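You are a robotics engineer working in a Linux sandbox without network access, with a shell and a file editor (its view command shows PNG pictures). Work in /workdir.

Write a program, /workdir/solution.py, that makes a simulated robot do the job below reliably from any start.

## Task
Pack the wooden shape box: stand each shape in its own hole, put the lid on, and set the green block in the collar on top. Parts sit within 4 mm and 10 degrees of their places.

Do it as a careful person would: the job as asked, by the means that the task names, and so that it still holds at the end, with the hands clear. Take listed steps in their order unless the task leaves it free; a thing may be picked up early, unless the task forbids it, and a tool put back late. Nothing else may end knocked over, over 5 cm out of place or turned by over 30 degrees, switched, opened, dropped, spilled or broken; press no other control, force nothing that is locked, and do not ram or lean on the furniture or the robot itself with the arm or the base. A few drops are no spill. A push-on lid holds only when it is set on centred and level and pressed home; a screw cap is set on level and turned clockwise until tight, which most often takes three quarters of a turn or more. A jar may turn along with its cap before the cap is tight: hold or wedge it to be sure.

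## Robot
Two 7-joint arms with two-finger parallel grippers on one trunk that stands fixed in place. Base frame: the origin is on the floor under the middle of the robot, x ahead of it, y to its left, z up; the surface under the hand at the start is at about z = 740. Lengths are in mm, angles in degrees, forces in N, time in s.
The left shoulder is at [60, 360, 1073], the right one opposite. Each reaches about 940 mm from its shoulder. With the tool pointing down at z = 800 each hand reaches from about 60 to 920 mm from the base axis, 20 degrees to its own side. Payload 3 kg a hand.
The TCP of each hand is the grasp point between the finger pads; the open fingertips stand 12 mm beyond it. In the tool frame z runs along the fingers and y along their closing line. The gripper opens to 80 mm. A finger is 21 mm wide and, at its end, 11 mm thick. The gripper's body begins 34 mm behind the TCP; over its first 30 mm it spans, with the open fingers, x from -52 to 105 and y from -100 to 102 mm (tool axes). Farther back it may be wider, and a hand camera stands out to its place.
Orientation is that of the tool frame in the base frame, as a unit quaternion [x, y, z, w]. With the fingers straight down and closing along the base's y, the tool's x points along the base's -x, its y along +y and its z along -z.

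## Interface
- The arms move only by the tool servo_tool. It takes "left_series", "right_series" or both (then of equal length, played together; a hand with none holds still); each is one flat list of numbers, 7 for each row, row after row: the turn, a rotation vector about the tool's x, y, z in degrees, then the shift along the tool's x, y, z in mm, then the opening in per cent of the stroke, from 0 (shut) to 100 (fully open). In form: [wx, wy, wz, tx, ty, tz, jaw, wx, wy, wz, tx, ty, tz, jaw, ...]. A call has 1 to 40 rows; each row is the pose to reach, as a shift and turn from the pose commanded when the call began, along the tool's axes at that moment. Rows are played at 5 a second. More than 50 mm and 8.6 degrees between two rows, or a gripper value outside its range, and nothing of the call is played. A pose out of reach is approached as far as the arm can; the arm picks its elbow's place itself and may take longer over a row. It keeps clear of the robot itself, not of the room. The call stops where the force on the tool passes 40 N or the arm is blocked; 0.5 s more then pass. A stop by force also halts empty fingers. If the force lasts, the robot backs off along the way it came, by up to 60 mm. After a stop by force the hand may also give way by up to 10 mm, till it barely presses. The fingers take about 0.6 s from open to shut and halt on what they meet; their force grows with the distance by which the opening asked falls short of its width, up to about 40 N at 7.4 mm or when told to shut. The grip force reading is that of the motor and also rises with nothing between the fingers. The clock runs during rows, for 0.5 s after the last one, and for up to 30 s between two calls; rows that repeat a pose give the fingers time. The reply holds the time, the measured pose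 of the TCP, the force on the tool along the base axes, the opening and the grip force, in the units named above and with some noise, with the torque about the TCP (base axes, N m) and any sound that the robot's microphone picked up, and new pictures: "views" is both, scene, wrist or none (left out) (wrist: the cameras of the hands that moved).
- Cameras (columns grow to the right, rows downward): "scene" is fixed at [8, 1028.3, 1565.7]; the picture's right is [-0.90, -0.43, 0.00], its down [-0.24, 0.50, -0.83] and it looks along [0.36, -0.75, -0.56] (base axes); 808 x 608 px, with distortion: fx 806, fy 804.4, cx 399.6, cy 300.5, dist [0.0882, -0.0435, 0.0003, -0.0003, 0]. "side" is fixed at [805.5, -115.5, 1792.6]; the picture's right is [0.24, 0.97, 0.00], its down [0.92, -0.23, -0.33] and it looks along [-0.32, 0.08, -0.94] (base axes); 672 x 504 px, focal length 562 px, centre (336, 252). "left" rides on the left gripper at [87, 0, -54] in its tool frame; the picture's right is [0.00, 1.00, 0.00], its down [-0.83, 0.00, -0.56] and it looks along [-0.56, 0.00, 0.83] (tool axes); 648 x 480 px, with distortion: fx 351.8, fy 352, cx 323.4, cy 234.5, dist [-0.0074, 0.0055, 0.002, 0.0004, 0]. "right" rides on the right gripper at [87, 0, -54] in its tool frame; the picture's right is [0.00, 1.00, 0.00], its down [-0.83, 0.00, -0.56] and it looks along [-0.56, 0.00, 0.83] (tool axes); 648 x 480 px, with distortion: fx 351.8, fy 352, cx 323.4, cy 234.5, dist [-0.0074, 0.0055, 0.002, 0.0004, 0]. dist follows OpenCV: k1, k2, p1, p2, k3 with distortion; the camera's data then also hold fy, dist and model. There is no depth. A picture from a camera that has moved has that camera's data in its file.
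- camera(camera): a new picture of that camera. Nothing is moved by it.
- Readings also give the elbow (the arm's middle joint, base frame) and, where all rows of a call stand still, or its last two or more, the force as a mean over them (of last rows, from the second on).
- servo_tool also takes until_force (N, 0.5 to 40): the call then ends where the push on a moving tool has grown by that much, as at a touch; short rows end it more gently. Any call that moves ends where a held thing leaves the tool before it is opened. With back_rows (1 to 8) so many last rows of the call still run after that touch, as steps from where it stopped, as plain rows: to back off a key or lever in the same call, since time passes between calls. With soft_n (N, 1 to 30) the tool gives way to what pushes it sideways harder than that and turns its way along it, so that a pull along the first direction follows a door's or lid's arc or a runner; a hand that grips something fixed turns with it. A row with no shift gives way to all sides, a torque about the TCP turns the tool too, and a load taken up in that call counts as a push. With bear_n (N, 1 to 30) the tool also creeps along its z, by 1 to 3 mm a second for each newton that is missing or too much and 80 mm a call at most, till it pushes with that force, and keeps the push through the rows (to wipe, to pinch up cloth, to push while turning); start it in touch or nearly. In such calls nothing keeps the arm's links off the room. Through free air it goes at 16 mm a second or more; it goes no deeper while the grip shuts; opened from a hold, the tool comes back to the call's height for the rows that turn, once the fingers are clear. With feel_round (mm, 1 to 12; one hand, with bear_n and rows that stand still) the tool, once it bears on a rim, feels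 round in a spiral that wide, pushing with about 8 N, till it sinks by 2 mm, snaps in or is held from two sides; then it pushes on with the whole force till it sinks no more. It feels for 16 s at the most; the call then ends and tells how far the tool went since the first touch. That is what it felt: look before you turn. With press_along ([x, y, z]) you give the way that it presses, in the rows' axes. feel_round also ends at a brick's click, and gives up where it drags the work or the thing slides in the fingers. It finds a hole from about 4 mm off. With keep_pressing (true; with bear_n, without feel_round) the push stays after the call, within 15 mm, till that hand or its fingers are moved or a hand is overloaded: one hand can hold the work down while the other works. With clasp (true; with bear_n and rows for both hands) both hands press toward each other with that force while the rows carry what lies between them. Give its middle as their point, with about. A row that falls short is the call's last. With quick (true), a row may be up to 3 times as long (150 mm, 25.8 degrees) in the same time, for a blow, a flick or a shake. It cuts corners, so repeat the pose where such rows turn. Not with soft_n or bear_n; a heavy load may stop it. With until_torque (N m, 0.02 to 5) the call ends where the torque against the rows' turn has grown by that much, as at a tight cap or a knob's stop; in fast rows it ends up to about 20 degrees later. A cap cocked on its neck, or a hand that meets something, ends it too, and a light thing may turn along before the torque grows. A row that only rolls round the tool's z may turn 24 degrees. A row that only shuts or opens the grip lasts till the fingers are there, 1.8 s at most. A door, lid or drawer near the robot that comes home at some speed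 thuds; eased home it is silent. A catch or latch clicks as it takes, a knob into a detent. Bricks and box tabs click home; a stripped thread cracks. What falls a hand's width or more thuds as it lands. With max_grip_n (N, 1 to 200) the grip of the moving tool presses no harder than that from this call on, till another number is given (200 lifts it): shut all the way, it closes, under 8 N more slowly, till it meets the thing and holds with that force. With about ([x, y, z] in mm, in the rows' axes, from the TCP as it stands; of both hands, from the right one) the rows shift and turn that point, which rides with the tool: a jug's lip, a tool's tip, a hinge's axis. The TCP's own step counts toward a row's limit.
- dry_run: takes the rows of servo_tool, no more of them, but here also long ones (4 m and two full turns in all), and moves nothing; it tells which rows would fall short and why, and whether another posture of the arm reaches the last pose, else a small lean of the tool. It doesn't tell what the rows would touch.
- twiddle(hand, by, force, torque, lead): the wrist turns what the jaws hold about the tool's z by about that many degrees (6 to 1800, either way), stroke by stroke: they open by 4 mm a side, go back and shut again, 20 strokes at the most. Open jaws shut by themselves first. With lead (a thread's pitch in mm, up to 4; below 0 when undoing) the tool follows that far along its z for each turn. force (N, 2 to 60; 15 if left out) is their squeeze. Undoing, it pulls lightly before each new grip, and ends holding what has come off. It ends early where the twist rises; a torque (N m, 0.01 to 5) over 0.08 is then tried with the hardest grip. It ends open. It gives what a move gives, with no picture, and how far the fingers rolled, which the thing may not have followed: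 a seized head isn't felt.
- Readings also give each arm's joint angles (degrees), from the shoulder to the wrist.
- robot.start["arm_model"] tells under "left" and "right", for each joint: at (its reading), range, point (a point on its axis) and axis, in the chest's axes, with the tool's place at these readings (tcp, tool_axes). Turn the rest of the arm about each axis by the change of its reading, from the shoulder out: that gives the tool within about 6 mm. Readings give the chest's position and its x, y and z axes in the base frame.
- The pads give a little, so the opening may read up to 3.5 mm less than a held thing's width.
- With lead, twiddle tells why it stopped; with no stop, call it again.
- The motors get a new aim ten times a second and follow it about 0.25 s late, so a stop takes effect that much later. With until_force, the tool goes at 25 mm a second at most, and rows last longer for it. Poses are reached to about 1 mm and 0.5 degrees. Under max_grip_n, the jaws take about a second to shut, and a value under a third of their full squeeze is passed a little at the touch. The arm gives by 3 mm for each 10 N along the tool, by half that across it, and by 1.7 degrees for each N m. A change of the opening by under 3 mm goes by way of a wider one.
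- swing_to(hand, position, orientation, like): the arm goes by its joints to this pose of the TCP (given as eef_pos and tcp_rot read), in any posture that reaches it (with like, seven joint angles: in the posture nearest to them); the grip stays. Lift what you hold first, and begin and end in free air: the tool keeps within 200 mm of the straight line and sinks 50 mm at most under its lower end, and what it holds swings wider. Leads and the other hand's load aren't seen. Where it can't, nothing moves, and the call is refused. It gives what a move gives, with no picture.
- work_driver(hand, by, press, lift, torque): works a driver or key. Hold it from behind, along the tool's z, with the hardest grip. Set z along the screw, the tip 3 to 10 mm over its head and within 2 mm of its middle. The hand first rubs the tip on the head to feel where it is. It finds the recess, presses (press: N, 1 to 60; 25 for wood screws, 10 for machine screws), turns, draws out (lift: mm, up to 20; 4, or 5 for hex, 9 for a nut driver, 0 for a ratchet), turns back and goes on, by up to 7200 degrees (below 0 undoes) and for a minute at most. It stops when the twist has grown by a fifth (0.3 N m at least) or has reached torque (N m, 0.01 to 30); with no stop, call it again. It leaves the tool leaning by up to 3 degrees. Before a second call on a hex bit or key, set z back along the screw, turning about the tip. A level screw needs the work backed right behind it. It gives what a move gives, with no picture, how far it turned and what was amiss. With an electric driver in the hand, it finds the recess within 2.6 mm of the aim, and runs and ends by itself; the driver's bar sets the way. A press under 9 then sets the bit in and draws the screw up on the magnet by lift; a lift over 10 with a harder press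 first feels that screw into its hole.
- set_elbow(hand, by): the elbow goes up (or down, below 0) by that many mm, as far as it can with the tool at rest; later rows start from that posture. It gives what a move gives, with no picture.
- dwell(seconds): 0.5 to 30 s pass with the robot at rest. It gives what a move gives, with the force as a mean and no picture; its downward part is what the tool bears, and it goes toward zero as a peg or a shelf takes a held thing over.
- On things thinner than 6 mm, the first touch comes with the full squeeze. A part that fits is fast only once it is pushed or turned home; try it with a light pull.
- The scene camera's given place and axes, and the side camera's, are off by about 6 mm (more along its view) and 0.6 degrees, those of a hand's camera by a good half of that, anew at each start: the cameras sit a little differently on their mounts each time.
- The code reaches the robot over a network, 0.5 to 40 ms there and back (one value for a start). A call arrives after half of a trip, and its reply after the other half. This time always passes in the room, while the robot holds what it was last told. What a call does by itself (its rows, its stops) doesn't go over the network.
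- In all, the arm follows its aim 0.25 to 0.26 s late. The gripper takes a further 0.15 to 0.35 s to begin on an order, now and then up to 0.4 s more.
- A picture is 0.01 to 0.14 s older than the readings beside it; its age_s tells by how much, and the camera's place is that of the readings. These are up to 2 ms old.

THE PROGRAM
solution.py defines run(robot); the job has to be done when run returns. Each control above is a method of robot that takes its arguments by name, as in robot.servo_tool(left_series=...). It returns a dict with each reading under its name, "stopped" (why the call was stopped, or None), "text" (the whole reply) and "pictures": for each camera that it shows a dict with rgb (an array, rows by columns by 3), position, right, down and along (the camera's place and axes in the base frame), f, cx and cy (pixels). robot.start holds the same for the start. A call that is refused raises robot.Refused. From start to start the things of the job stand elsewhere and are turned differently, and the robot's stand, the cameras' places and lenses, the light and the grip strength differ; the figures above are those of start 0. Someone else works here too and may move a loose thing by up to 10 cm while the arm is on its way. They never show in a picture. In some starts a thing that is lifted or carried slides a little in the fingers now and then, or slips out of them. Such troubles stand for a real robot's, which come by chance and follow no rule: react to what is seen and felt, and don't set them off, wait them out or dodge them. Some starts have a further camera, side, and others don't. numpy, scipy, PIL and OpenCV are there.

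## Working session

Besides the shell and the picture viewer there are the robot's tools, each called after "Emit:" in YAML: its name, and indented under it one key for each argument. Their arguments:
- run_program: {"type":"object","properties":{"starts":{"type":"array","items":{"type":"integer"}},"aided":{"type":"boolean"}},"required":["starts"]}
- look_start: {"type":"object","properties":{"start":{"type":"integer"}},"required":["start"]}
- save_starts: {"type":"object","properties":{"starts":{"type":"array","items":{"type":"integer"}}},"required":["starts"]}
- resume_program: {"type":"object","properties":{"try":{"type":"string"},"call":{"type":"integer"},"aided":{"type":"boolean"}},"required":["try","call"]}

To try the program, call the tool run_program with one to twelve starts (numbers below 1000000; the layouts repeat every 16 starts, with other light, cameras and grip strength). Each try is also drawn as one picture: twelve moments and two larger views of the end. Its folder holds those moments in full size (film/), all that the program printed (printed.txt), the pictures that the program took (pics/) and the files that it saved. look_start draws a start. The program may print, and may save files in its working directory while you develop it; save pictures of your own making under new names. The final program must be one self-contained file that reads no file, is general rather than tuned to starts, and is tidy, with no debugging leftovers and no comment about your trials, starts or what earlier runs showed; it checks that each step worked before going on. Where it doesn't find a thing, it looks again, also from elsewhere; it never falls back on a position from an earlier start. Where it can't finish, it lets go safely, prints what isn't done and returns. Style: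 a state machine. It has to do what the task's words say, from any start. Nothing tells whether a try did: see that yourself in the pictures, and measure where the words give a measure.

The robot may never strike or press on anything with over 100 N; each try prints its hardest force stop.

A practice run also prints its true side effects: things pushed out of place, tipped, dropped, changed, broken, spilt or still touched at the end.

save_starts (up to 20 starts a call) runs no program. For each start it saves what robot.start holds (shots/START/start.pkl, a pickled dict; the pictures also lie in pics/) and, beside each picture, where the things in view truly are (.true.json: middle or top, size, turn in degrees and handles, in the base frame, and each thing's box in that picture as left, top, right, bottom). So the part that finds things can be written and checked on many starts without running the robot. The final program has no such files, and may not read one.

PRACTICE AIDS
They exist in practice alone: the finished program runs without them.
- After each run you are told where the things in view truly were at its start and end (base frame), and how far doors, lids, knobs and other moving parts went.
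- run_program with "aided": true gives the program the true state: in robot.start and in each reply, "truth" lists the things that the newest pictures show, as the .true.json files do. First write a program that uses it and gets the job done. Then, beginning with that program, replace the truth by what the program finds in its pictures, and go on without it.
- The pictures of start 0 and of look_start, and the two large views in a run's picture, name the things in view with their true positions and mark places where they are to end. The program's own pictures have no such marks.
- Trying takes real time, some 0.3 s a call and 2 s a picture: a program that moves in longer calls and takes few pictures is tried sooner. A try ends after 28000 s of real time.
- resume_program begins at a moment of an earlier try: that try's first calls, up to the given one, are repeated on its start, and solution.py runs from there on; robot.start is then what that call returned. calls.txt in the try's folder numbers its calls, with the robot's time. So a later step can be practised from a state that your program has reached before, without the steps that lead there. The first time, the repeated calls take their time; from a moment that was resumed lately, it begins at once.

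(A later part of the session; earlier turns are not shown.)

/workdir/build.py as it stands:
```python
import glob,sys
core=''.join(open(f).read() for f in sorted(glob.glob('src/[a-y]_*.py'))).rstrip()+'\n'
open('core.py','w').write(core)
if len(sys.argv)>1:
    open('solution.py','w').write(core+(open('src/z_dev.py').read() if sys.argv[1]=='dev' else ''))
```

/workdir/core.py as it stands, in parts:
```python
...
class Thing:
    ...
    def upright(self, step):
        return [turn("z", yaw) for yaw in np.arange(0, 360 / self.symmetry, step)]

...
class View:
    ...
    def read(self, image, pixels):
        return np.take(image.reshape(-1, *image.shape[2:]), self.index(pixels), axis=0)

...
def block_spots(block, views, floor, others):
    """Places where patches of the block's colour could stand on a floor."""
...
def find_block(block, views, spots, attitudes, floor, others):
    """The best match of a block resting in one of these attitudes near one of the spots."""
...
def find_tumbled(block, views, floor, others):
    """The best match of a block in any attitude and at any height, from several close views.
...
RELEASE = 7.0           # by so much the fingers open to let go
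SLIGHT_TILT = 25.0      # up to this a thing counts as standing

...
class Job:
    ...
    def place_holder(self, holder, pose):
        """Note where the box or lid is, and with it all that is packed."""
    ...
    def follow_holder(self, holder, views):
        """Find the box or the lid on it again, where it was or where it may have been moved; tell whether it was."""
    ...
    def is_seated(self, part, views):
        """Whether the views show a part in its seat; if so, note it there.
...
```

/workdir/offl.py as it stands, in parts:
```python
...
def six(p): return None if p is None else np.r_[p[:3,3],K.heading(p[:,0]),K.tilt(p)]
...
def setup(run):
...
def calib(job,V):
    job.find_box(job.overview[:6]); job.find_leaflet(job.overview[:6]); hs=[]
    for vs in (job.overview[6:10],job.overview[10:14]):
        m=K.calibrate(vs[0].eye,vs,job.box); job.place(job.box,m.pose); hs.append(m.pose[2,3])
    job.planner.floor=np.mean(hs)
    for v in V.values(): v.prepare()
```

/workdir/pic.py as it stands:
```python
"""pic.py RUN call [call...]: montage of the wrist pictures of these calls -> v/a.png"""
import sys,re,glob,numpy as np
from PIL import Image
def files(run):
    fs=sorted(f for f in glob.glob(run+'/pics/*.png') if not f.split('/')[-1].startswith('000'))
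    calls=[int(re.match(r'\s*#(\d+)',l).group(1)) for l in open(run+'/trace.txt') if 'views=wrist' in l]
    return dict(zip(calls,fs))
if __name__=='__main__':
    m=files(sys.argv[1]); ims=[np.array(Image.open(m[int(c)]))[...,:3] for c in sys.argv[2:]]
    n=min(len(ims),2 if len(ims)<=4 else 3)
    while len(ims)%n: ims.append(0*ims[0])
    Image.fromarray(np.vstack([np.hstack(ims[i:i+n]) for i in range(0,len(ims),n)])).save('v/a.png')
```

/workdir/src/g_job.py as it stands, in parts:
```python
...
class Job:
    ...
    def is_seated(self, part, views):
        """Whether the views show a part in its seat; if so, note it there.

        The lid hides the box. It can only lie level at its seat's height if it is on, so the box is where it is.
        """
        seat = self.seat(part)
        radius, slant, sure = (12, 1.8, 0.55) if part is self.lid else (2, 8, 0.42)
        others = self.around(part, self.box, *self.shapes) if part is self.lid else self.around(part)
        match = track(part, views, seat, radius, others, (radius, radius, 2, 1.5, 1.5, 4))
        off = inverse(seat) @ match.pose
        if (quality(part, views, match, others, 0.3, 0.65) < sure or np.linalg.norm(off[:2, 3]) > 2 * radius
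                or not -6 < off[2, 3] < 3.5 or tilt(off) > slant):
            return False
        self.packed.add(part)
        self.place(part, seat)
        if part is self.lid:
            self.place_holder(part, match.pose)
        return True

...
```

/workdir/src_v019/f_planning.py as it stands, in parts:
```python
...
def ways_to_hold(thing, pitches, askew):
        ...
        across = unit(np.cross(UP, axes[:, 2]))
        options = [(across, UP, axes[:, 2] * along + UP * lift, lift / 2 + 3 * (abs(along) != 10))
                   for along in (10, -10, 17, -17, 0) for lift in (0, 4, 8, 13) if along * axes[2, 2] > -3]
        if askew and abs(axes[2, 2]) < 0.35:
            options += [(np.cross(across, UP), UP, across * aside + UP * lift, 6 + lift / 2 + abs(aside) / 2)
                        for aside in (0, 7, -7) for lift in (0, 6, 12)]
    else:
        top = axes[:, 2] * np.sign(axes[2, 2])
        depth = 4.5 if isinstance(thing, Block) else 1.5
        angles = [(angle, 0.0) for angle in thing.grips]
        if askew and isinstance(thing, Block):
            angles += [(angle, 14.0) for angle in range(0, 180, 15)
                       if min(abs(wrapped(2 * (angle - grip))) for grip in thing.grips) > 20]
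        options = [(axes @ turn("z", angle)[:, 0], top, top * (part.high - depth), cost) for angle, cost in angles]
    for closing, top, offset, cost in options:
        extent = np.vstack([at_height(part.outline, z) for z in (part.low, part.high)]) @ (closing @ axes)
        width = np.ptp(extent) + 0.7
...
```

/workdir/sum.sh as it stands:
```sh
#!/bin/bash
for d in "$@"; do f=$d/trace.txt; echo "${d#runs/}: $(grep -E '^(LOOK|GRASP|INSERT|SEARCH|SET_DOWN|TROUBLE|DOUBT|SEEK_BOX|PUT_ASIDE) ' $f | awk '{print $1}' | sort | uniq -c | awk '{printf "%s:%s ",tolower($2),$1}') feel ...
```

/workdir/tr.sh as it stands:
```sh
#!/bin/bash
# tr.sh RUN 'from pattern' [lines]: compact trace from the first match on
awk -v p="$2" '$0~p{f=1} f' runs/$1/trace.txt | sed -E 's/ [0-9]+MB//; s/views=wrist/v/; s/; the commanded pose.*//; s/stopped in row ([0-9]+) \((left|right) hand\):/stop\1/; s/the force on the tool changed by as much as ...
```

```bash
cd /workdir && for f in runs/01[5-9]*/trace.txt runs/02*/trace.txt; do awk '/^GRASP lid/{n=0;g=1;next} g&&/^  #/{n++; if(n==2||n==3) printf "%s ", $6; if(n==3){printf "| "; g=0}}' $f; done | sed 's/\]//g'; echo; cat src/e_moving.py | sed -n 1,148p | grep -v '^$' | sed -n 1,135p; ./tr.sh 021_start131 'drop rectangle' 30 all
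```

```text
803.4 803.5 | 802.6 802.5 | 803.7 803.5 | 805.4 805.1 | 803.7 803.6 | 802.4 802.3 | 803.3 803.6 | 803.8 803.8 | 803.9 803.8 | 804.3 804.2 | 803.7 803.6 | 804.3 804.2 | 803.1 803.1 | 802.8 802.8 | 902.1 1035.2 | 803.6 803.6 | 903.9 1041.2 | 804.6 804.9 | 903.5 1035.9 | 803.1 803.1 | 804.6 804.8 | 819.8 819.8 | 802.9 803.0 | 804.2 804.1 | 803.1 803.0 | 840.7 840.7 | 804.1 804.1 | 802.9 803.0 | 850.0 850.1 | 804.1 804.1 | 803.7 803.6 | 834.5 834.5 | 803.0 803.0 | 803.3 803.4 | 851.5 851.5 | 804.2 804.0 | 803.6 803.7 | 801.9 802.2 | 803.9 803.9 | 803.4 803.1 | 802.2 802.3 | 804.0 804.1 | 
# ---------------------------------------------------------------------------- moving
STROKE = 80.0
DOWN = np.diag([-1.0, 1.0, -1.0])
class Trouble(Exception):
    """A move could not be made as planned."""
def tool_axes(yaw, pitch=0.0, roll=0.0):
    """Tool axes; at zero the fingers point down with the camera toward the robot. Pitch lifts the camera."""
    return turn("z", yaw) @ turn("y", pitch) @ turn("x", roll) @ DOWN
def clearance(tool, opening, things, floor, load=None):
    """The least room, up to 30 mm, between the gripper with its load and these things or the floor."""
    points = apply(tool, np.vstack(fingers(opening) + [HAND_SKIN] + ([] if load is None else [load])))
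    room = min(30.0, points[:, 2].min() - floor)
    for thing in things:
        near = points[np.linalg.norm(points - thing.pose[:3, 3], axis=1) < thing.radius + thing.berth + room]
        if len(near):
            room = min(room, thing.distance(near).min() - thing.berth)
    return room
class Arm:
    """One arm with its gripper and camera."""
    UPPER_ARM, FOREARM, FOREARM_DIP, WRIST_OFFSET, TOOL_LENGTH = 326.6, 392.8, 12.1, 88.0, 207.0
    def __init__(self, robot, side):
        self.robot, self.side = robot, side
        sign = 1 if side == "left" else -1
        chest = frame(np.array(robot.start["chest axes"], float).T, robot.start["chest position"])
        self.shoulder = apply(chest, np.array([60.0, 360.0 * sign, 0.0]))
        self.twist_middle = -45.0 * sign
        self.rest = frame(tool_axes(0), (380, 480 * sign, 1030))
        self.opening = STROKE
        self.take_readings(robot.start)
        pictures = robot.start["pictures"]
        self.eye = Eye(self.pose, pictures[side] if side in pictures else robot.camera(camera=side)["pictures"][side])
    def take_readings(self, reply):
        self.pose = frame(Rotation.from_quat(reply[self.side + "_tcp_rot"]).as_matrix(), reply[self.side + "_eef_pos"])
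        self.width = reply[self.side + "_grip_width"]
    def posture(self, tool):
        """For a tool pose: the wrist's distance from the shoulder, its bend, and the last joint's twist."""
        axis = tool[:3, 2]
        flange = tool[:3, 3] - self.TOOL_LENGTH * axis - self.shoulder
        outward = unit(flange * (1, 1, 0))
        inward = unit((outward @ axis) * axis - outward)
        wrist = flange + self.WRIST_OFFSET * inward
        stretch = np.linalg.norm(wrist)
        cosine = (stretch ** 2 + self.FOREARM ** 2 - self.UPPER_ARM ** 2) / (2 * stretch * self.FOREARM)
        slope = np.degrees(np.arcsin(wrist[2] / stretch) - np.arccos(min(cosine, 1))) - self.FOREARM_DIP
        bend = slope - heading((outward @ axis, axis[2]))
        twist = heading((inward @ tool[:3, 0], inward @ tool[:3, 1]))
        return stretch, wrapped(bend), wrapped(twist, self.twist_middle)
    def strain(self, tool):
        """A cost that grows toward the limits of the arm, and is infinite beyond them."""
        stretch, bend, twist = self.posture(tool)
        twist = abs(twist - self.twist_middle)
        if not 255 < stretch < 711 or bend < -20 or twist > 146:
            return np.inf
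        return (max(0, stretch - 685) ** 2 / 60 + max(0, 290 - stretch) / 4 + max(0, -bend)
                + max(0, twist - 105) ** 2 / 150)
    def coordinates(self, tool):
        """Place, yaw, pitch and roll, with the yaw counted so that the last joint can follow it."""
        yaw, pitch, roll = Rotation.from_matrix(tool[:3, :3] @ DOWN).as_euler("ZYX", degrees=True)
        middle = heading(tool[:3, 3] - self.shoulder) + self.posture(tool)[2]
        return np.array([*tool[:3, 3], wrapped(yaw, middle), pitch, roll])
    def path(self, corners, pace):
        """Poses at most pace apart on straight legs from here through the corners, easing off at each."""
        poses = []
        stops = [self.coordinates(pose) for pose in [self.pose, *corners]]
        for a, b in zip(stops, stops[1:]):
            rows = max(np.linalg.norm(b[:3] - a[:3]) / pace, np.abs(b[3:] - a[3:]).sum() / 8.2)
            if rows > 0.02 or not poses:
                times = np.linspace(0, 1, int(np.ceil(1.35 * rows + 0.01)) + 1)[1:]
                shares = np.append(times - 0.35 * np.sin(2 * np.pi * times) / (2 * np.pi), 1.0)
                poses += [frame(tool_axes(*point[3:]), point[:3]) for point in a + np.outer(shares, b - a)]
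        return poses
    def series(self, poses):
        back = inverse(self.pose)
        jaw = 100 * np.clip(self.opening / STROKE, 0, 1)
        rows = [(*rotation_vector(step[:3, :3]), *step[:3, 3], jaw) for step in (back @ pose for pose in poses)]
        return {self.side + "_series": [float(number) for row in rows for number in row]}
    def play(self, poses, picture=False, **guards):
        """One call of the servo; gives why it stopped, if it did, and the view."""
        try:
            reply = self.robot.servo_tool(**self.series(poses), views="wrist" if picture else "none", **guards)
        except self.robot.Refused as refusal:
            raise Trouble(str(refusal)) from refusal
        self.take_readings(reply)
        shot = reply["pictures"].get(self.side) if picture else None
        return reply["stopped"], None if shot is None else View(self.eye, shot, self.pose[:3, 3], self.width)
    def follow(self, poses, picture=False, check=False):
        """Go through the poses in free air, in as many calls as it takes."""
        view = None
        while poses:
            count = 1
            while count < min(len(poses), 38) and difference(poses[count], self.pose)[1] < 165:
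                count += 1
            part, poses = poses[:count], poses[count:]
            if check and "fall short" in self.robot.dry_run(**self.series(part))["text"]:
                raise Trouble("the way is out of reach")
            stopped, view = self.play(part + part[-1:], picture and not poses)
            distance, angle = difference(self.pose, part[-1])
            if stopped or distance > 9 or angle > 4:
                raise Trouble(stopped or "the pose was not reached")
        return view
    def go(self, goal, picture=False, pace=25):
        return self.follow(self.path([goal], pace), picture)
    def feel(self, corners, force):
        """Go slowly through the corners until something is touched; tell whether it was."""
        stopped, _ = self.play(self.path(corners, 5)[:40], until_force=force)
        return stopped is not None
    def grip(self, opening):
        self.opening = opening
        self.play([self.pose] * 3)
    def viewpoint(self, target, twist, pitch, distance):
        """A pose within reach from which the camera looks at a target."""
        axes = tool_axes(heading(target - self.shoulder) + twist, pitch)
        place = target - axes @ (distance * self.eye.mount[:3, 2] + self.eye.mount[:3, 3])
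        return self.within(frame(axes, place), 300, 690)
    def within(self, tool, nearest, farthest):
        """The pose, shifted level until the wrist is between these distances from the shoulder."""
        outward = unit((tool[:3, 3] - self.shoulder) * (1, 1, 0))
        for _ in range(80):
            stretch = self.posture(tool)[0]
            if nearest <= stretch <= farthest:
                break
            tool = frame(place=outward * (10 if stretch < nearest else -10)) @ tool
        return tool
SABOTAGE drop rectangle 10 26
  #195 l 647.4 [697.8,166.3,864.4] w 37.4 F [0,0.4,-0.3] 
  #196 l 648.7 [697.7,166.1,864.4] w 45.1 F [-0.3,0.3,-0.5] 
  #197 l 650.4 [697.7,166.1,864.4] w 0.2 F [-0.9,0.2,-0.4] 
RECOVER rectangle 320s
  #198 l 651.9 [698.4,165.4,913.1] w 0.2 F [0.7,0,0.4] 
CHOOSE rectangle 320s
SEARCH rectangle 320s
  #200 l 656.1 [684.5,202.8,912.4] w 80.1 F [0,-0.4,0.1] v 
  #202 l 660.9 [665,145.3,912.3] w 80.1 F [-0.3,-0.1,0.1] v 
  #204 l 664.6 [705.7,164.2,915.2] w 80.1 F [-0.3,-0.5,0.3] v 
  holder True [594.7,174.47,739.29,-89.47,0.03]
  seated rectangle False q 0.16 sup 0.25 n 99 [-1.1,-0,-1.3,0.6,0.5]
  tumbled 0.36 [746.08,61.76,774.51,-55.13,80.02]
  located False None truth (204,[755,40,752],37,90)
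  #206 l 685.4 [682.8,236.4,1025.2] w 80.1 F [-0.5,0.2,-0.2] v 
  #208 l 690.8 [644.6,118.2,1024.9] w 80.1 F [0.1,0.5,0.2] v 
  #210 l 694.8 [688.7,168,1034.4] w 80.1 F [-0.2,0.7,-0.4] v 
  holder True [594.93,174.66,739.39,-89.48,0.04]
  seated rectangle False q 0.25 sup 0.39 n 92 [2,1.1,-4.5,-0.9,0.8]
  tumbled 0 None
  located False None truth (210,[755,40,752],37,90)
  #212 l 701.5 [744.4,84.4,901.7] w 80.1 F [0.4,-0.1,-0.5] v 
  #214 l 706.3 [720.5,32.2,903.3] w 80.1 F [-0.7,-0.2,0.1] v 
  #216 l 710.1 [670.9,85.7,906.7] w 80.1 F [0,-0.3,0.2] v 
  holder True [593.9,174.44,739.51,-89.55,0.25]
  seated rectangle True q 0.46 sup 0.70 n 27 [-2.4,1.6,0.4,1.3,1.4]
  located True [593,238,790,-90,0] truth (216,[755,40,752],37,90)
CHOOSE rectangle 341s
  plan diamond left packs 0.84 pick [644,-1,775,-14,-0,-0] put [594,110,804,-140,0,-0] w 31 44
```

```bash
cd /workdir && cat runs/01[1-9]*/trace.txt runs/02*/trace.txt 2>/dev/null | awk '/^[A-Z]/{st=$1} /^  seated/{ok=($3=="True"||$4=="True"); for(i=1;i<=NF;i++) if($i=="q") {q=$(i+1); n=$(i+5)}; if(ok&&q<0.62) print st,$2,q,n; if(ok) t++} END{print t}' | sort | awk '{printf "%s; ",$0}'; echo; python3 pic.py runs/021_start131 108 110 112 212 214 216
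```

```text
1084; CONFIRM green 0.59 39; INSPECT square 0.60 82; RELEASE square 0.61 41; SEARCH lid 0.44 144; SEARCH rectangle 0.46 27; SEARCH rectangle 0.46 37; SEARCH rectangle 0.49 29; 
```

View /workdir/v/a.png

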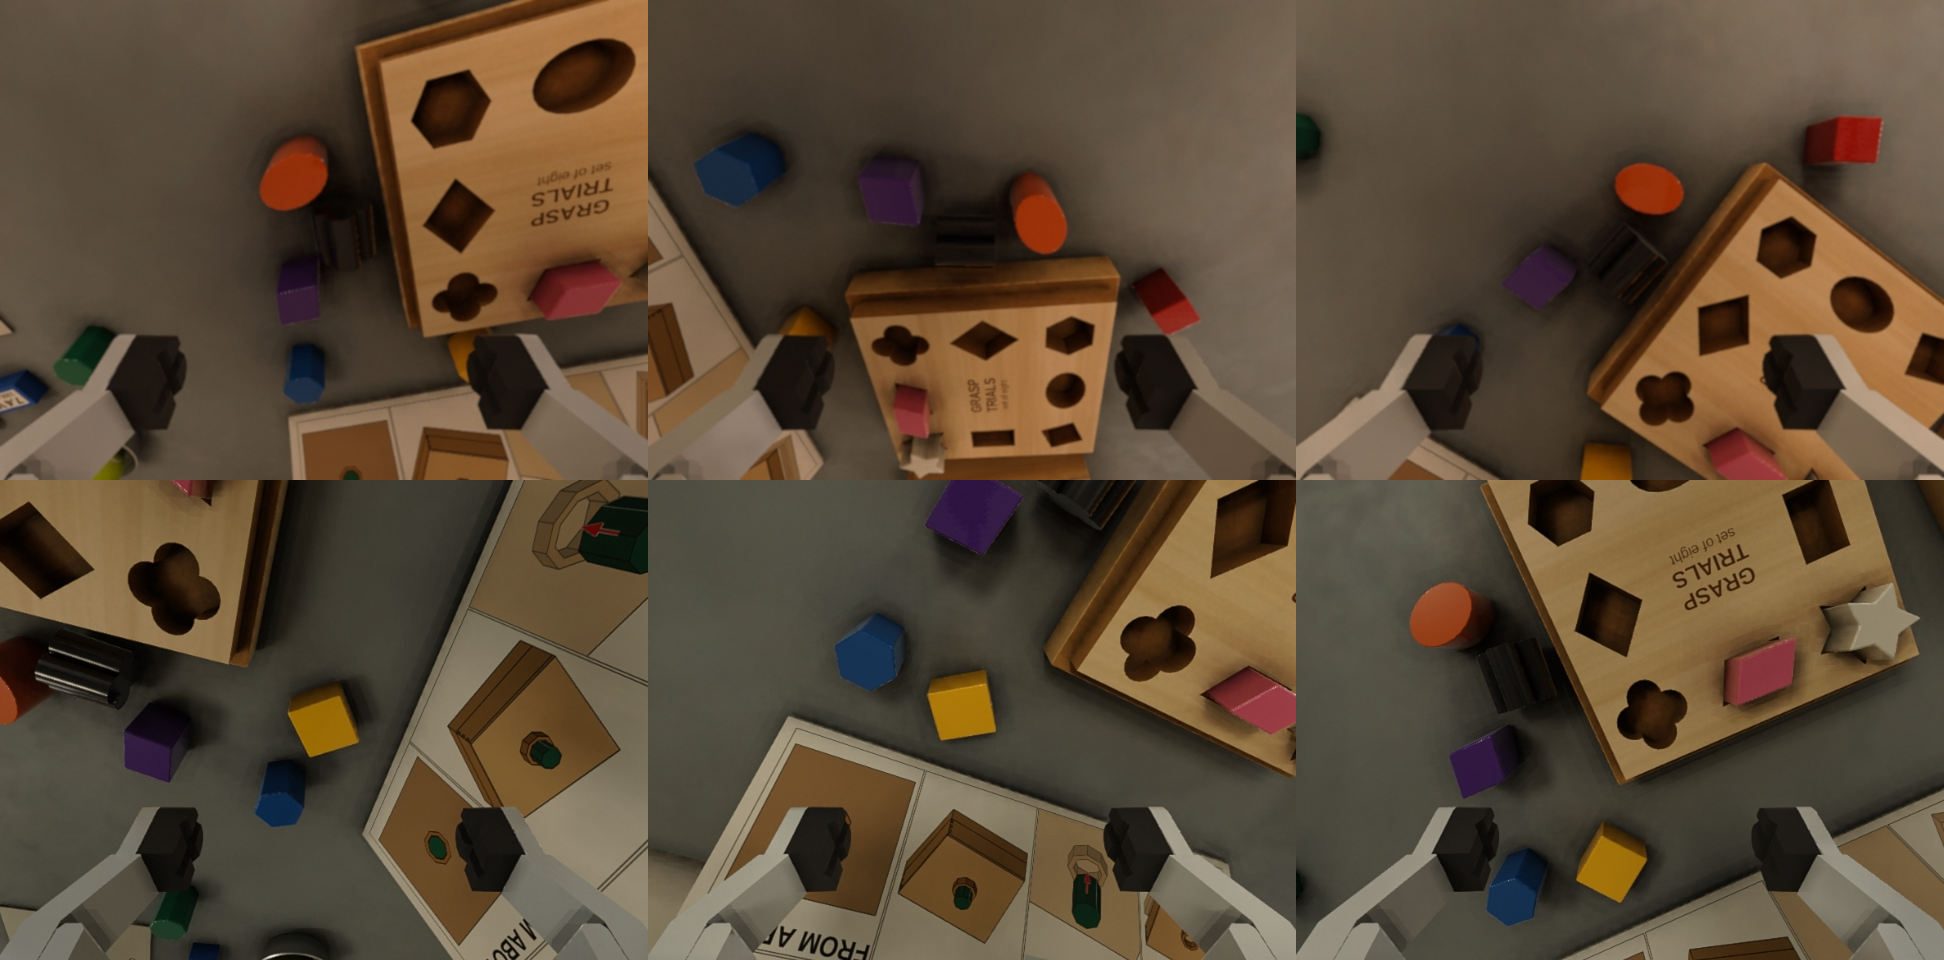

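```bash
cd /workdir && export OMP_NUM_THREADS=1 && cat > t39.py <<'E'
from offl import *
import glob
job,V=setup('runs/021_start131'); calib(job,V); b=job.shapes[3]
for g in ([377,379,381],[399,401,403]):
    vs=[V[k] for k in g]; o=[job.box,job.leaflet]
    s,p=K.find_block(b,vs,K.block_spots(b,vs,job.floor,o),b.upright(7.5),job.floor,o); print('standing',s,six(p))
    s,p=K.find_tumbled(b,vs,job.floor,o); print('tumbled',s,six(p))
fl=K.filling; F={}
def spy(b,*a):
    r=fl(b,*a); F.setdefault(b.name,[]).append(round(float(r),2)); return r
job.follow_holder(job.box,[V[k] for k in (212,214,216)])
K.filling=spy
print(job.is_seated(b,[V[k] for k in (212,214,216)]),F); F.clear()
for run in sorted(glob.glob('runs/016*')+glob.glob('runs/021*')):
    K.filling=fl
    job,V=setup(run); calib(job,V)
    t=open(run+'/trace.txt').read(); t=t[t.rindex('INSPECT'):]
    vs=[V[int(k)] for k in re.findall(r'#(\d+) .*views=wrist',t)[:2]]
    job.packed=set(job.shapes); job.place_holder(job.box,job.box.pose); job.follow_holder(job.box,vs)
    K.filling=spy
    for s in job.shapes: job.is_seated(s,vs)
for k,v in F.items(): print(k,sorted(v))
E
python3 t39.py
```

```text
standing 0.6206896551724138 [744.1   58.43 759.61 126.65   0.  ]
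tumbled 0.0 None
standing 0.6206896551724138 [744.26  59.07 759.62 126.33   0.  ]
tumbled 0.0 None
True {'rectangle': [0.0]}
star [0.41, 0.5, 0.6, 0.69, 0.69, 0.73, 0.74, 0.77, 0.77, 0.79, 0.79, 0.8]
parallelogram [0.77, 0.78, 0.83, 0.85, 0.88, 0.88, 0.88, 0.9, 0.91, 0.92, 0.93, 0.95]
clover [0.66, 0.67, 0.69, 0.71, 0.72, 0.72, 0.83, 0.85, 0.87, 0.87, 0.89, 0.9]
rectangle [0.97, 0.97, 0.98, 0.98, 0.98, 0.98, 0.99, 0.99, 0.99, 0.99, 0.99, 1.0]
diamond [0.81, 0.84, 0.84, 0.85, 0.85, 0.85, 0.85, 0.86, 0.86, 0.86, 0.86, 0.86]
square [0.88, 0.88, 0.88, 0.88, 0.88, 0.88, 0.88, 0.89, 0.89, 0.89, 0.89, 0.89]
oval [0.95, 0.99, 1.0, 1.0, 1.0, 1.0, 1.0, 1.0, 1.0, 1.0, 1.0, 1.0]
hexagon [0.9, 0.9, 0.91, 0.92, 0.93, 0.93, 0.93, 0.96, 0.96, 0.97, 0.97, 0.97]
```

```bash
cd /workdir && sed -i 's/quality(part, views, match, others, 0.3, 0.65) < sure/quality(part, views, match, others, 0.3, 0.3) < sure/' src/g_job.py && sed -i 's/depth = 4.5 if isinstance(thing, Block) else 1.5/depth = 4.5 if isinstance(thing, Block) else 0.5/' src/f_planning.py && grep -n "0.3, 0.3) < sure\|else 0.5$" src/*.py && sed -i "s/^SEED, P_BOX.*/SEED, P_BOX, P_MOVE, P_DROP, LATE = 4, 0.05, 0.05, {'any': 0.25, 'clover': 0.5, 'star': 0.5, 'lid': 0.7, 'green block': 0.5}, ()/" src/z_dev.py && python3 build.py && python3 build.py dev
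```

```text
src/f_planning.py:47:        depth = 4.5 if isinstance(thing, Block) else 0.5
src/g_job.py:225:        if (quality(part, views, match, others, 0.3, 0.3) < sure or np.linalg.norm(off[:2, 3]) > 2 * radius
```

Emit:
run_program:
  starts: [133,134,135,136,137]
  aided: true

```text
start 133: the program ran to its end; ended at 531 s after 221 calls; force stops 0; side effects: none; picture: runs/022_start133/film.png
truly, at the start (base frame, mm): square shape middle [763.0, -146.0, 760.0], turned 136.0 degrees; oval shape middle [694.0, -318.0, 760.0], turned -45.0 degrees; hexagon shape middle [663.0, -241.0, 760.0], turned -37.0 degrees; rectangle shape middle [704.0, -130.0, 760.0], turned -28.0 degrees; diamond shape middle [533.0, -94.0, 760.0], turned -19.0 degrees; star shape middle [770.0, -243.0, 760.0], turned 126.0 degrees; parallelogram shape middle [805.0, 35.0, 760.0], turned 27.0 degrees; clover shape middle [574.0, -190.0, 760.0], turned -159.0 degrees; shape box lid middle [608.0, 393.0, 772.0], turned 31.0 degrees; top block middle [529.0, -300.0, 760.0], turned -23.0 degrees; shape box middle [645.0, 75.0, 764.0], turned -90.0 degrees
truly, at the end (base frame, mm): square shape middle [581.0, 139.0, 790.0], turned 108.0 degrees; oval shape middle [582.0, 75.0, 790.0], turned 1.0 degrees; hexagon shape middle [581.0, 11.0, 790.0], turned -91.0 degrees; rectangle shape middle [645.0, 139.0, 790.0], turned 90.0 degrees; diamond shape middle [646.0, 11.0, 790.0], turned 0.0 degrees; star shape middle [712.0, 139.0, 790.0], turned -90.0 degrees; parallelogram shape middle [708.0, 76.0, 790.0], turned 89.0 degrees; clover shape middle [710.0, 11.0, 790.0], turned -135.0 degrees; shape box lid middle [645.0, 74.0, 802.0], turned -90.0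 degrees; top block middle [645.0, 74.0, 840.0], turned 90.0 degrees; face plate middle [615.0, -515.0, 748.0], turned -89.0 degrees
Trouble: dropped
The star slipped out of the fingers.
Trouble: dropped
The clover slipped out of the fingers.
The box is packed.

start 134: the program ran to its end; ended at 631 s after 257 calls; force stops 0; side effects: none; picture: runs/022_start134/film.png
truly, at the start (base frame, mm): square shape middle [700.0, -279.0, 760.0], turned -146.0 degrees; oval shape middle [592.0, -203.0, 760.0], turned 63.0 degrees; hexagon shape middle [485.0, -225.0, 760.0], turned -169.0 degrees; rectangle shape middle [606.0, -315.0, 760.0], turned -38.0 degrees; diamond shape middle [691.0, -149.0, 760.0], turned 69.0 degrees; star shape middle [464.0, -386.0, 760.0], turned -107.0 degrees; parallelogram shape middle [777.0, -369.0, 760.0], turned -136.0 degrees; clover shape middle [404.0, 45.0, 760.0], turned -117.0 degrees; shape box lid middle [574.0, 331.0, 772.0], turned 137.0 degrees; top block middle [347.0, -164.0, 760.0], turned 18.0 degrees; shape set leaflet middle [841.0, 84.0, 873.0], turned -92.0 degrees; shape box middle [595.0, 25.0, 764.0], turned -90.0 degrees; battery pack middle [710.0, -480.0, 749.0], turned -84.0 degrees; face plate middle [565.0, -565.0, 748.0], turned -89.0 degrees; rumble motor middle [695.0, -555.0, 751.0], turned -90.0 degrees; brass thumb nut middle [750.0, -555.0, 748.0], turned -90.0 degrees
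truly, at the end (base frame, mm): square shape middle [532.0, 89.0, 790.0], turned -70.0 degrees; oval shape middle [531.0, 25.0, 790.0], turned -1.0 degrees; hexagon shape middle [531.0, -40.0, 790.0], turned 150.0 degrees; rectangle shape middle [595.0, 88.0, 790.0], turned 91.0 degrees; diamond shape middle [596.0, -39.0, 790.0], turned -180.0 degrees; star shape middle [657.0, 88.0, 790.0], turned 126.0 degrees; parallelogram shape middle [659.0, 25.0, 790.0], turned -89.0 degrees; clover shape middle [660.0, -40.0, 790.0], turned 135.0 degrees; shape box lid middle [596.0, 26.0, 802.0], turned 0.0 degrees; top block middle [596.0, 26.0, 840.0], turned 45.0 degrees; face plate middle [565.0, -565.0, 748.0], turned -89.0 degrees; folded orange shorts middle [444.0, 761.0, 762.0], turned -89.0 degrees; folded orange shorts middle [449.0, 770.0, 747.0], turned -91.0 degrees; rumble motor middle [695.0, -555.0, 751.0], turned -90.0 degrees; battery pack middle [710.0, -480.0, 749.0], turned -84.0 degrees; rumble motor middle [695.0, -610.0, 751.0], turned -90.0 degrees
Trouble: dropped
The square slipped out of the fingers.
Trouble: dropped
The oval slipped out of the fingers.
Trouble: dropped
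The lid slipped out of the fingers.
The box is packed.

start 135: the program ran to its end; ended at 577 s after 234 calls; force stops 0; side effects: none; picture: runs/022_start135/film.png
truly, at the start (base frame, mm): square shape middle [658.0, -276.0, 760.0], turned -101.0 degrees; oval shape middle [529.0, -71.0, 760.0], turned -77.0 degrees; hexagon shape middle [427.0, -117.0, 760.0], turned -144.0 degrees; rectangle shape middle [779.0, -127.0, 760.0], turned -147.0 degrees; diamond shape middle [408.0, 49.0, 760.0], turned 55.0 degrees; star shape middle [702.0, -191.0, 760.0], turned 69.0 degrees; parallelogram shape middle [620.0, -140.0, 760.0], turned -62.0 degrees; clover shape middle [635.0, -61.0, 760.0], turned 61.0 degrees; shape box lid middle [556.0, 389.0, 772.0], turned 70.0 degrees; top block middle [493.0, -264.0, 760.0], turned 123.0 degrees; battery pack middle [710.0, -380.0, 749.0], turned -84.0 degrees; shape box middle [595.0, 125.0, 764.0], turned -90.0 degrees; tennis ball middle [804.0, -298.0, 777.0], turned 83.0 degrees; face plate middle [565.0, -465.0, 748.0], turned -89.0 degrees; odds dish middle [804.0, -298.0, 753.0], turned 83.0 degrees; rumble motor middle [695.0, -455.0, 751.0], turned -90.0 degrees
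truly, at the end (base frame, mm): square shape middle [531.0, 189.0, 790.0], turned 111.0 degrees; oval shape middle [531.0, 125.0, 790.0], turned -180.0 degrees; hexagon shape middle [532.0, 61.0, 790.0], turned -91.0 degrees; rectangle shape middle [596.0, 190.0, 790.0], turned -90.0 degrees; diamond shape middle [595.0, 61.0, 790.0], turned -1.0 degrees; star shape middle [661.0, 191.0, 790.0], turned -18.0 degrees; parallelogram shape middle [658.0, 126.0, 790.0], turned -91.0 degrees; clover shape middle [658.0, 62.0, 790.0], turned 135.0 degrees; shape box lid middle [596.0, 124.0, 802.0], turned 180.0 degrees; top block middle [597.0, 124.0, 840.0], turned -136.0 degrees; face plate middle [565.0, -465.0, 748.0], turned -89.0 degrees; rumble motor middle [695.0, -455.0, 751.0], turned -90.0 degrees; rumble motor middle [695.0, -510.0, 751.0], turned -90.0 degrees; joystick module middle [700.0, -570.0, 758.0], turned -78.0 degrees; battery pack middle [710.0, -380.0, 749.0], turned -84.0 degrees
Trouble: dropped
The diamond slipped out of the fingers.
Trouble: dropped
The lid slipped out of the fingers.
The box is packed.

start 136: the program ran to its end; ended at 648 s after 256 calls; force stops 0; side effects: none; picture: runs/022_start136/film.png
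truly, at the start (base frame, mm): square shape middle [451.0, -259.0, 760.0], turned -101.0 degrees; oval shape middle [398.0, 108.0, 760.0], turned 70.0 degrees; hexagon shape middle [653.0, -120.0, 760.0], turned 120.0 degrees; rectangle shape middle [669.0, -269.0, 760.0], turned -176.0 degrees; diamond shape middle [616.0, -282.0, 760.0], turned 94.0 degrees; star shape middle [736.0, -230.0, 760.0], turned 148.0 degrees; parallelogram shape middle [500.0, -265.0, 760.0], turned 91.0 degrees; clover shape middle [540.0, -94.0, 760.0], turned -34.0 degrees; shape box lid middle [464.0, 361.0, 772.0], turned -146.0 degrees; top block middle [623.0, -194.0, 760.0], turned -129.0 degrees; shape box middle [595.0, 75.0, 764.0], turned -90.0 degrees; face plate middle [565.0, -515.0, 748.0], turned -89.0 degrees; battery pack middle [710.0, -430.0, 749.0], turned -84.0 degrees; rumble motor middle [695.0, -505.0, 751.0], turned -90.0 degrees; rumble motor middle [695.0, -560.0, 751.0], turned -90.0 degrees; brass thumb nut middle [750.0, -505.0, 748.0], turned -90.0 degrees
truly, at the end (base frame, mm): square shape middle [532.0, 139.0, 790.0], turned -70.0 degrees; oval shape middle [530.0, 76.0, 790.0], turned -1.0 degrees; hexagon shape middle [532.0, 12.0, 790.0], turned 150.0 degrees; rectangle shape middle [595.0, 138.0, 790.0], turned -90.0 degrees; diamond shape middle [594.0, 11.0, 790.0], turned 0.0 degrees; star shape middle [661.0, 136.0, 790.0], turned -162.0 degrees; parallelogram shape middle [659.0, 76.0, 790.0], turned -89.0 degrees; clover shape middle [658.0, 11.0, 790.0], turned 45.0 degrees; shape box lid middle [595.0, 74.0, 802.0], turned 90.0 degrees; top block middle [594.0, 75.0, 840.0], turned -135.0 degrees; face plate middle [565.0,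 -515.0, 748.0], turned -89.0 degrees; rumble motor middle [695.0, -505.0, 751.0], turned -90.0 degrees; rumble motor middle [695.0, -560.0, 751.0], turned -90.0 degrees; battery pack middle [710.0, -430.0, 749.0], turned -84.0 degrees; joystick module middle [700.0, -620.0, 758.0], turned -78.0 degrees
Trouble: dropped
The parallelogram slipped out of the fingers.
Trouble: dropped
The clover slipped out of the fingers.
Trouble: dropped
The lid slipped out of the fingers.
Trouble: the pose was not reached
The box is packed.

start 137: the program ran to its end; ended at 698 s after 273 calls; force stops 0; side effects: none; picture: runs/022_start137/film.png
truly, at the start (base frame, mm): square shape middle [486.0, -222.0, 760.0], turned -174.0 degrees; oval shape middle [449.0, -35.0, 760.0], turned -83.0 degrees; hexagon shape middle [631.0, -246.0, 760.0], turned -148.0 degrees; rectangle shape middle [695.0, -36.0, 760.0], turned -130.0 degrees; diamond shape middle [610.0, -173.0, 760.0], turned 102.0 degrees; star shape middle [769.0, -195.0, 760.0], turned 82.0 degrees; parallelogram shape middle [409.0, -102.0, 760.0], turned 150.0 degrees; clover shape middle [599.0, -71.0, 760.0], turned 133.0 degrees; shape box lid middle [468.0, 401.0, 772.0], turned -118.0 degrees; top block middle [305.0, -21.0, 760.0], turned -159.0 degrees; shape box middle [595.0, 125.0, 764.0], turned -90.0 degrees; battery pack middle [710.0, -380.0, 749.0], turned -84.0 degrees; face plate middle [565.0, -465.0, 748.0], turned -89.0 degrees; rumble motor middle [695.0, -455.0, 751.0], turned -90.0 degrees; tennis ball middle [825.0, -345.0, 777.0], turned 52.0 degrees; brass thumb nut middle [750.0, -455.0, 748.0], turned -90.0 degrees
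truly, at the end (base frame, mm): square shape middle [531.0, 189.0, 790.0], turned 20.0 degrees; oval shape middle [532.0, 126.0, 790.0], turned -179.0 degrees; hexagon shape middle [530.0, 60.0, 790.0], turned -30.0 degrees; rectangle shape middle [595.0, 189.0, 790.0], turned -91.0 degrees; diamond shape middle [596.0, 60.0, 790.0], turned -1.0 degrees; star shape middle [658.0, 190.0, 790.0], turned 55.0 degrees; parallelogram shape middle [659.0, 126.0, 790.0], turned -90.0 degrees; clover shape middle [660.0, 60.0, 790.0], turned 135.0 degrees; shape box lid middle [595.0, 125.0, 802.0], turned -180.0 degrees; top block middle [595.0, 126.0, 840.0], turned -89.0 degrees; face plate middle [565.0, -465.0, 748.0], turned -89.0 degrees; rumble motor middle [695.0, -455.0, 751.0], turned -90.0 degrees; rumble motor middle [695.0, -510.0, 751.0], turned -90.0 degrees; joystick module middle [700.0, -570.0, 758.0], turned -78.0 degrees; battery pack middle [710.0, -380.0, 749.0], turned -84.0 degrees
Trouble: dropped
The hexagon slipped out of the fingers.
Trouble: dropped
The lid slipped out of the fingers.
Trouble: dropped
The green block slipped out of the fingers.
The box is packed.
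```

```bash
cd /workdir && ./sum.sh runs/022*; n=$(grep -n "TROUBLE the pose" runs/022_start136/trace.txt | head -1 | cut -d: -f1); sed -n "$((n-8)),$((n+12))p" runs/022_start136/trace.txt | sed -E 's/\.0\b//g; s/, /,/g; s/ [0-9]+MB//' | cut -c1-170; python3 build.py final; awk 'length>120' solution.py; wc -l solution.py; sed -n 1,60p solution.py
```

```text
022_start133: grasp:12 insert:10 look:12 search:3  feel:0 holderF:0 unmapped:0 cal:2 94s 319MB
022_start134: grasp:15 insert:10 look:15 put_aside:1 search:3 set_down:2  feel:0 holderF:0 unmapped:0 cal:2 132s 319MB
022_start135: grasp:14 insert:10 look:14 search:2 set_down:1  feel:0 holderF:1 unmapped:0 cal:2 132s 320MB
022_start136: grasp:15 insert:10 look:15 search:3 set_down:1 trouble:1  feel:1 holderF:1 unmapped:0 cal:2 156s 321MB
022_start137: grasp:16 insert:10 look:16 search:3 set_down:3  feel:0 holderF:1 unmapped:0 cal:2 147s 319MB
  #215 l 559.8 [391.6,-268.2,836.1] w 48.2 F [-0.5,0,-2.7] views=wrist 
  hold 0.6 moved [-0.3,0,0.2,-0.2,0,-0.9]
SET_DOWN lid 148s
  #216 l 563.1 [388.8,-269.4,806.7] w 48.2 F [-0.1,0.9,-1.8] until_force=4 stopped in row 12 (left hand): the force on the tool changed by as much as was asked; the comma
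RELEASE lid 148s
  #217 l 564.4 [389,-269.3,806.8] w 56.1 F [-1.1,0,-0.2] 
  #218 l 565.9 [388.3,-268.4,831.3] w 56.1 F [-0.8,-0.7,-0.2] 
  #219 l 567.2 [387.3,-267.2,914.7] w 79.6 F [-0.1,0,-0.5] views=wrist 
TROUBLE the pose was not reached
RECOVER lid 148s
  #220 l 568 [387.3,-267.4,914.7] w 79.6 F [-1.4,0.5,-0.1] 
CHOOSE lid 148s
INSPECT lid 148s
  #222 l 572 [590.6,84.5,940.4] w 79.6 F [0,0.3,0.3] views=wrist 
  #224 l 575.8 [614.1,75.5,939.6] w 79.6 F [0.4,-0.2,0.5] views=wrist 
  holder True [594.88,74.54,739.89,-89.46,0.07]
  seated star True q 0.89 sup 0.89 n 79 [0.7,1.8,-1.3,-0.1,0.5]
  seated parallelogram True q 0.85 sup 0.85 n 60 [-0.3,0.6,-0.4,0.4,0.8]
  seated clover True q 0.76 sup 0.76 n 84 [-0.1,-0.4,-0.7,0.1,0.3]
  seated rectangle True q 0.84 sup 0.84 n 76 [0.9,0.7,-0.5,0,0.5]
  seated diamond True q 0.92 sup 0.92 n 64 [0.8,-1,-1.4,-0.3,0.6]
1981 solution.py
"""Pack the shape box: every shape into its hole, the lid on, the green block into the collar.

Things are found in the pictures of the hand cameras by matching their outlines. Each hand camera
is first calibrated on the box. A state machine (class Job) then moves one thing at a time and
checks every step by sight and by touch. Lengths are in mm, angles in degrees, forces in N.
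"""
import itertools
from dataclasses import dataclass
from functools import lru_cache

import cv2
import numpy as np
from scipy.ndimage import gaussian_filter1d
from scipy.spatial.transform import Rotation

TABLE = 740.0
UP = np.array([0.0, 0.0, 1.0])


# ---------------------------------------------------------------------------- geometry

def turn(axis, degrees):
    """Rotation matrix about a named axis."""
    c, s = np.cos(np.radians(degrees)), np.sin(np.radians(degrees))
    return np.array({"x": [[1, 0, 0], [0, c, -s], [0, s, c]],
                     "y": [[c, 0, s], [0, 1, 0], [-s, 0, c]],
                     "z": [[c, -s, 0], [s, c, 0], [0, 0, 1]]}[axis])


def swing(vector, target):
    """The smallest rotation that turns a vector toward a target."""
    return Rotation.align_vectors([target], [vector])[0].as_matrix()


def frame(axes=None, place=(0.0, 0.0, 0.0)):
    """A pose as a 4 x 4 matrix."""
    pose = np.eye(4)
    pose[:3, 3] = place
    if axes is not None:
        pose[:3, :3] = axes
    return pose


def inverse(pose):
    return frame(pose[:3, :3].T, -pose[:3, :3].T @ pose[:3, 3])


def apply(pose, points):
    return points @ pose[:3, :3].T + pose[:3, 3]


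def raised(pose, height):
    return frame(place=(0, 0, height)) @ pose


def nudged(pose, step):
    """The pose shifted by step[:3] and turned about its own origin by step[3:]."""
    return frame(Rotation.from_rotvec(step[3:], degrees=True).as_matrix() @ pose[:3, :3],
                 pose[:3, 3] + step[:3])
```

```bash
cd /workdir && grep -n "#" solution.py | grep -v -- "# ----" | cut -c1-150 | sed -E 's/^([0-9]+):.*#/\1 #/' | head -50; grep -nE "open\(|pickle|truth|import os|np\.load|imread|imwrite|print\(" solution.py; python3 -m pyflakes solution.py 2>&1 | head; md5sum solution.py; cp solution.py final_v023.py
```

```text
179 # turns about z that leave it the same
180 # directions along which the fingers hold it well
181 # its pose when packed, in the frame of what holds it
182 # extra room to be kept from it
219 # points that surely have its colour
220 # blocks that stand in their seats in it
246 # The silhouette is smaller than the block by its bevel, and by the sheen on round black sides.
288 # name: outline, outline of its hole, colour, symmetry, grips, and the hole's column, row and turn
323 # The gripper in its tool frame: convex pieces, each given by sections (z, x from, x to, y from, y to).
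355 # hue, its tolerance, least and most saturation, least and most brightness (the table's is 1)
574 # whether each is a sharp edge that runs the right way
575 # points of the contour that are in sight
576 # points of the contour
660 # How far a pose may be off, along and about three axes.
1086 # of the hand over its place when it looks at a thing
1087 # by so much the fingers open to let go
1088 # up to this a thing counts as standing
1105 # the goal is the thing's seat, not a stop on the table
1152 # arm and tool pose of what did not work
1326 # Where the cameras go to survey the table: hand, the camera's place, pitch.
1331 # Ways to look at a spot: twist, pitch, distance.
1336 # for each thing
1337 # with a thing in the hand, before it is put aside
1338 # moves that fail, in all
1339 # quality from which a match is believed
1340 # the same where something else could be taken for the thing
1362 # the arm at work
1363 # views of the whole table
1364 # the poses of the box and the parts in those views
1366 # parts that a search has not turned up
1371 # the pose of self.thing in the tool's frame, while it is held
1372 # taken over the goal, before going down
1373 # since the thing was picked up
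778:def is_open(spot, others):
801:            if is_open(spot, others) and view.shows(spot[None], others)[0]:
831:            if np.linalg.norm(a + s * u - spot) < 7 and floor < spot[2] < floor + 125 and is_open(spot, others):
870:    return (lowest > -4 and is_open(pose[:3, 3], others)
1381:                print("Trouble:", str(trouble).splitlines()[0])
1445:                print("A view is left out:", str(trouble).splitlines()[0])
1588:        print("The box is nowhere to be seen.")
1879:            print(f"The {thing.name} slipped out of the fingers.")
1981:    print("Not done: " + ", ".join(missing) + " not in place." if missing else "The box is packed.")
python3.13: No module named pyflakes
e5b727f6740d5eb462641dcf9847df0d  solution.py
```

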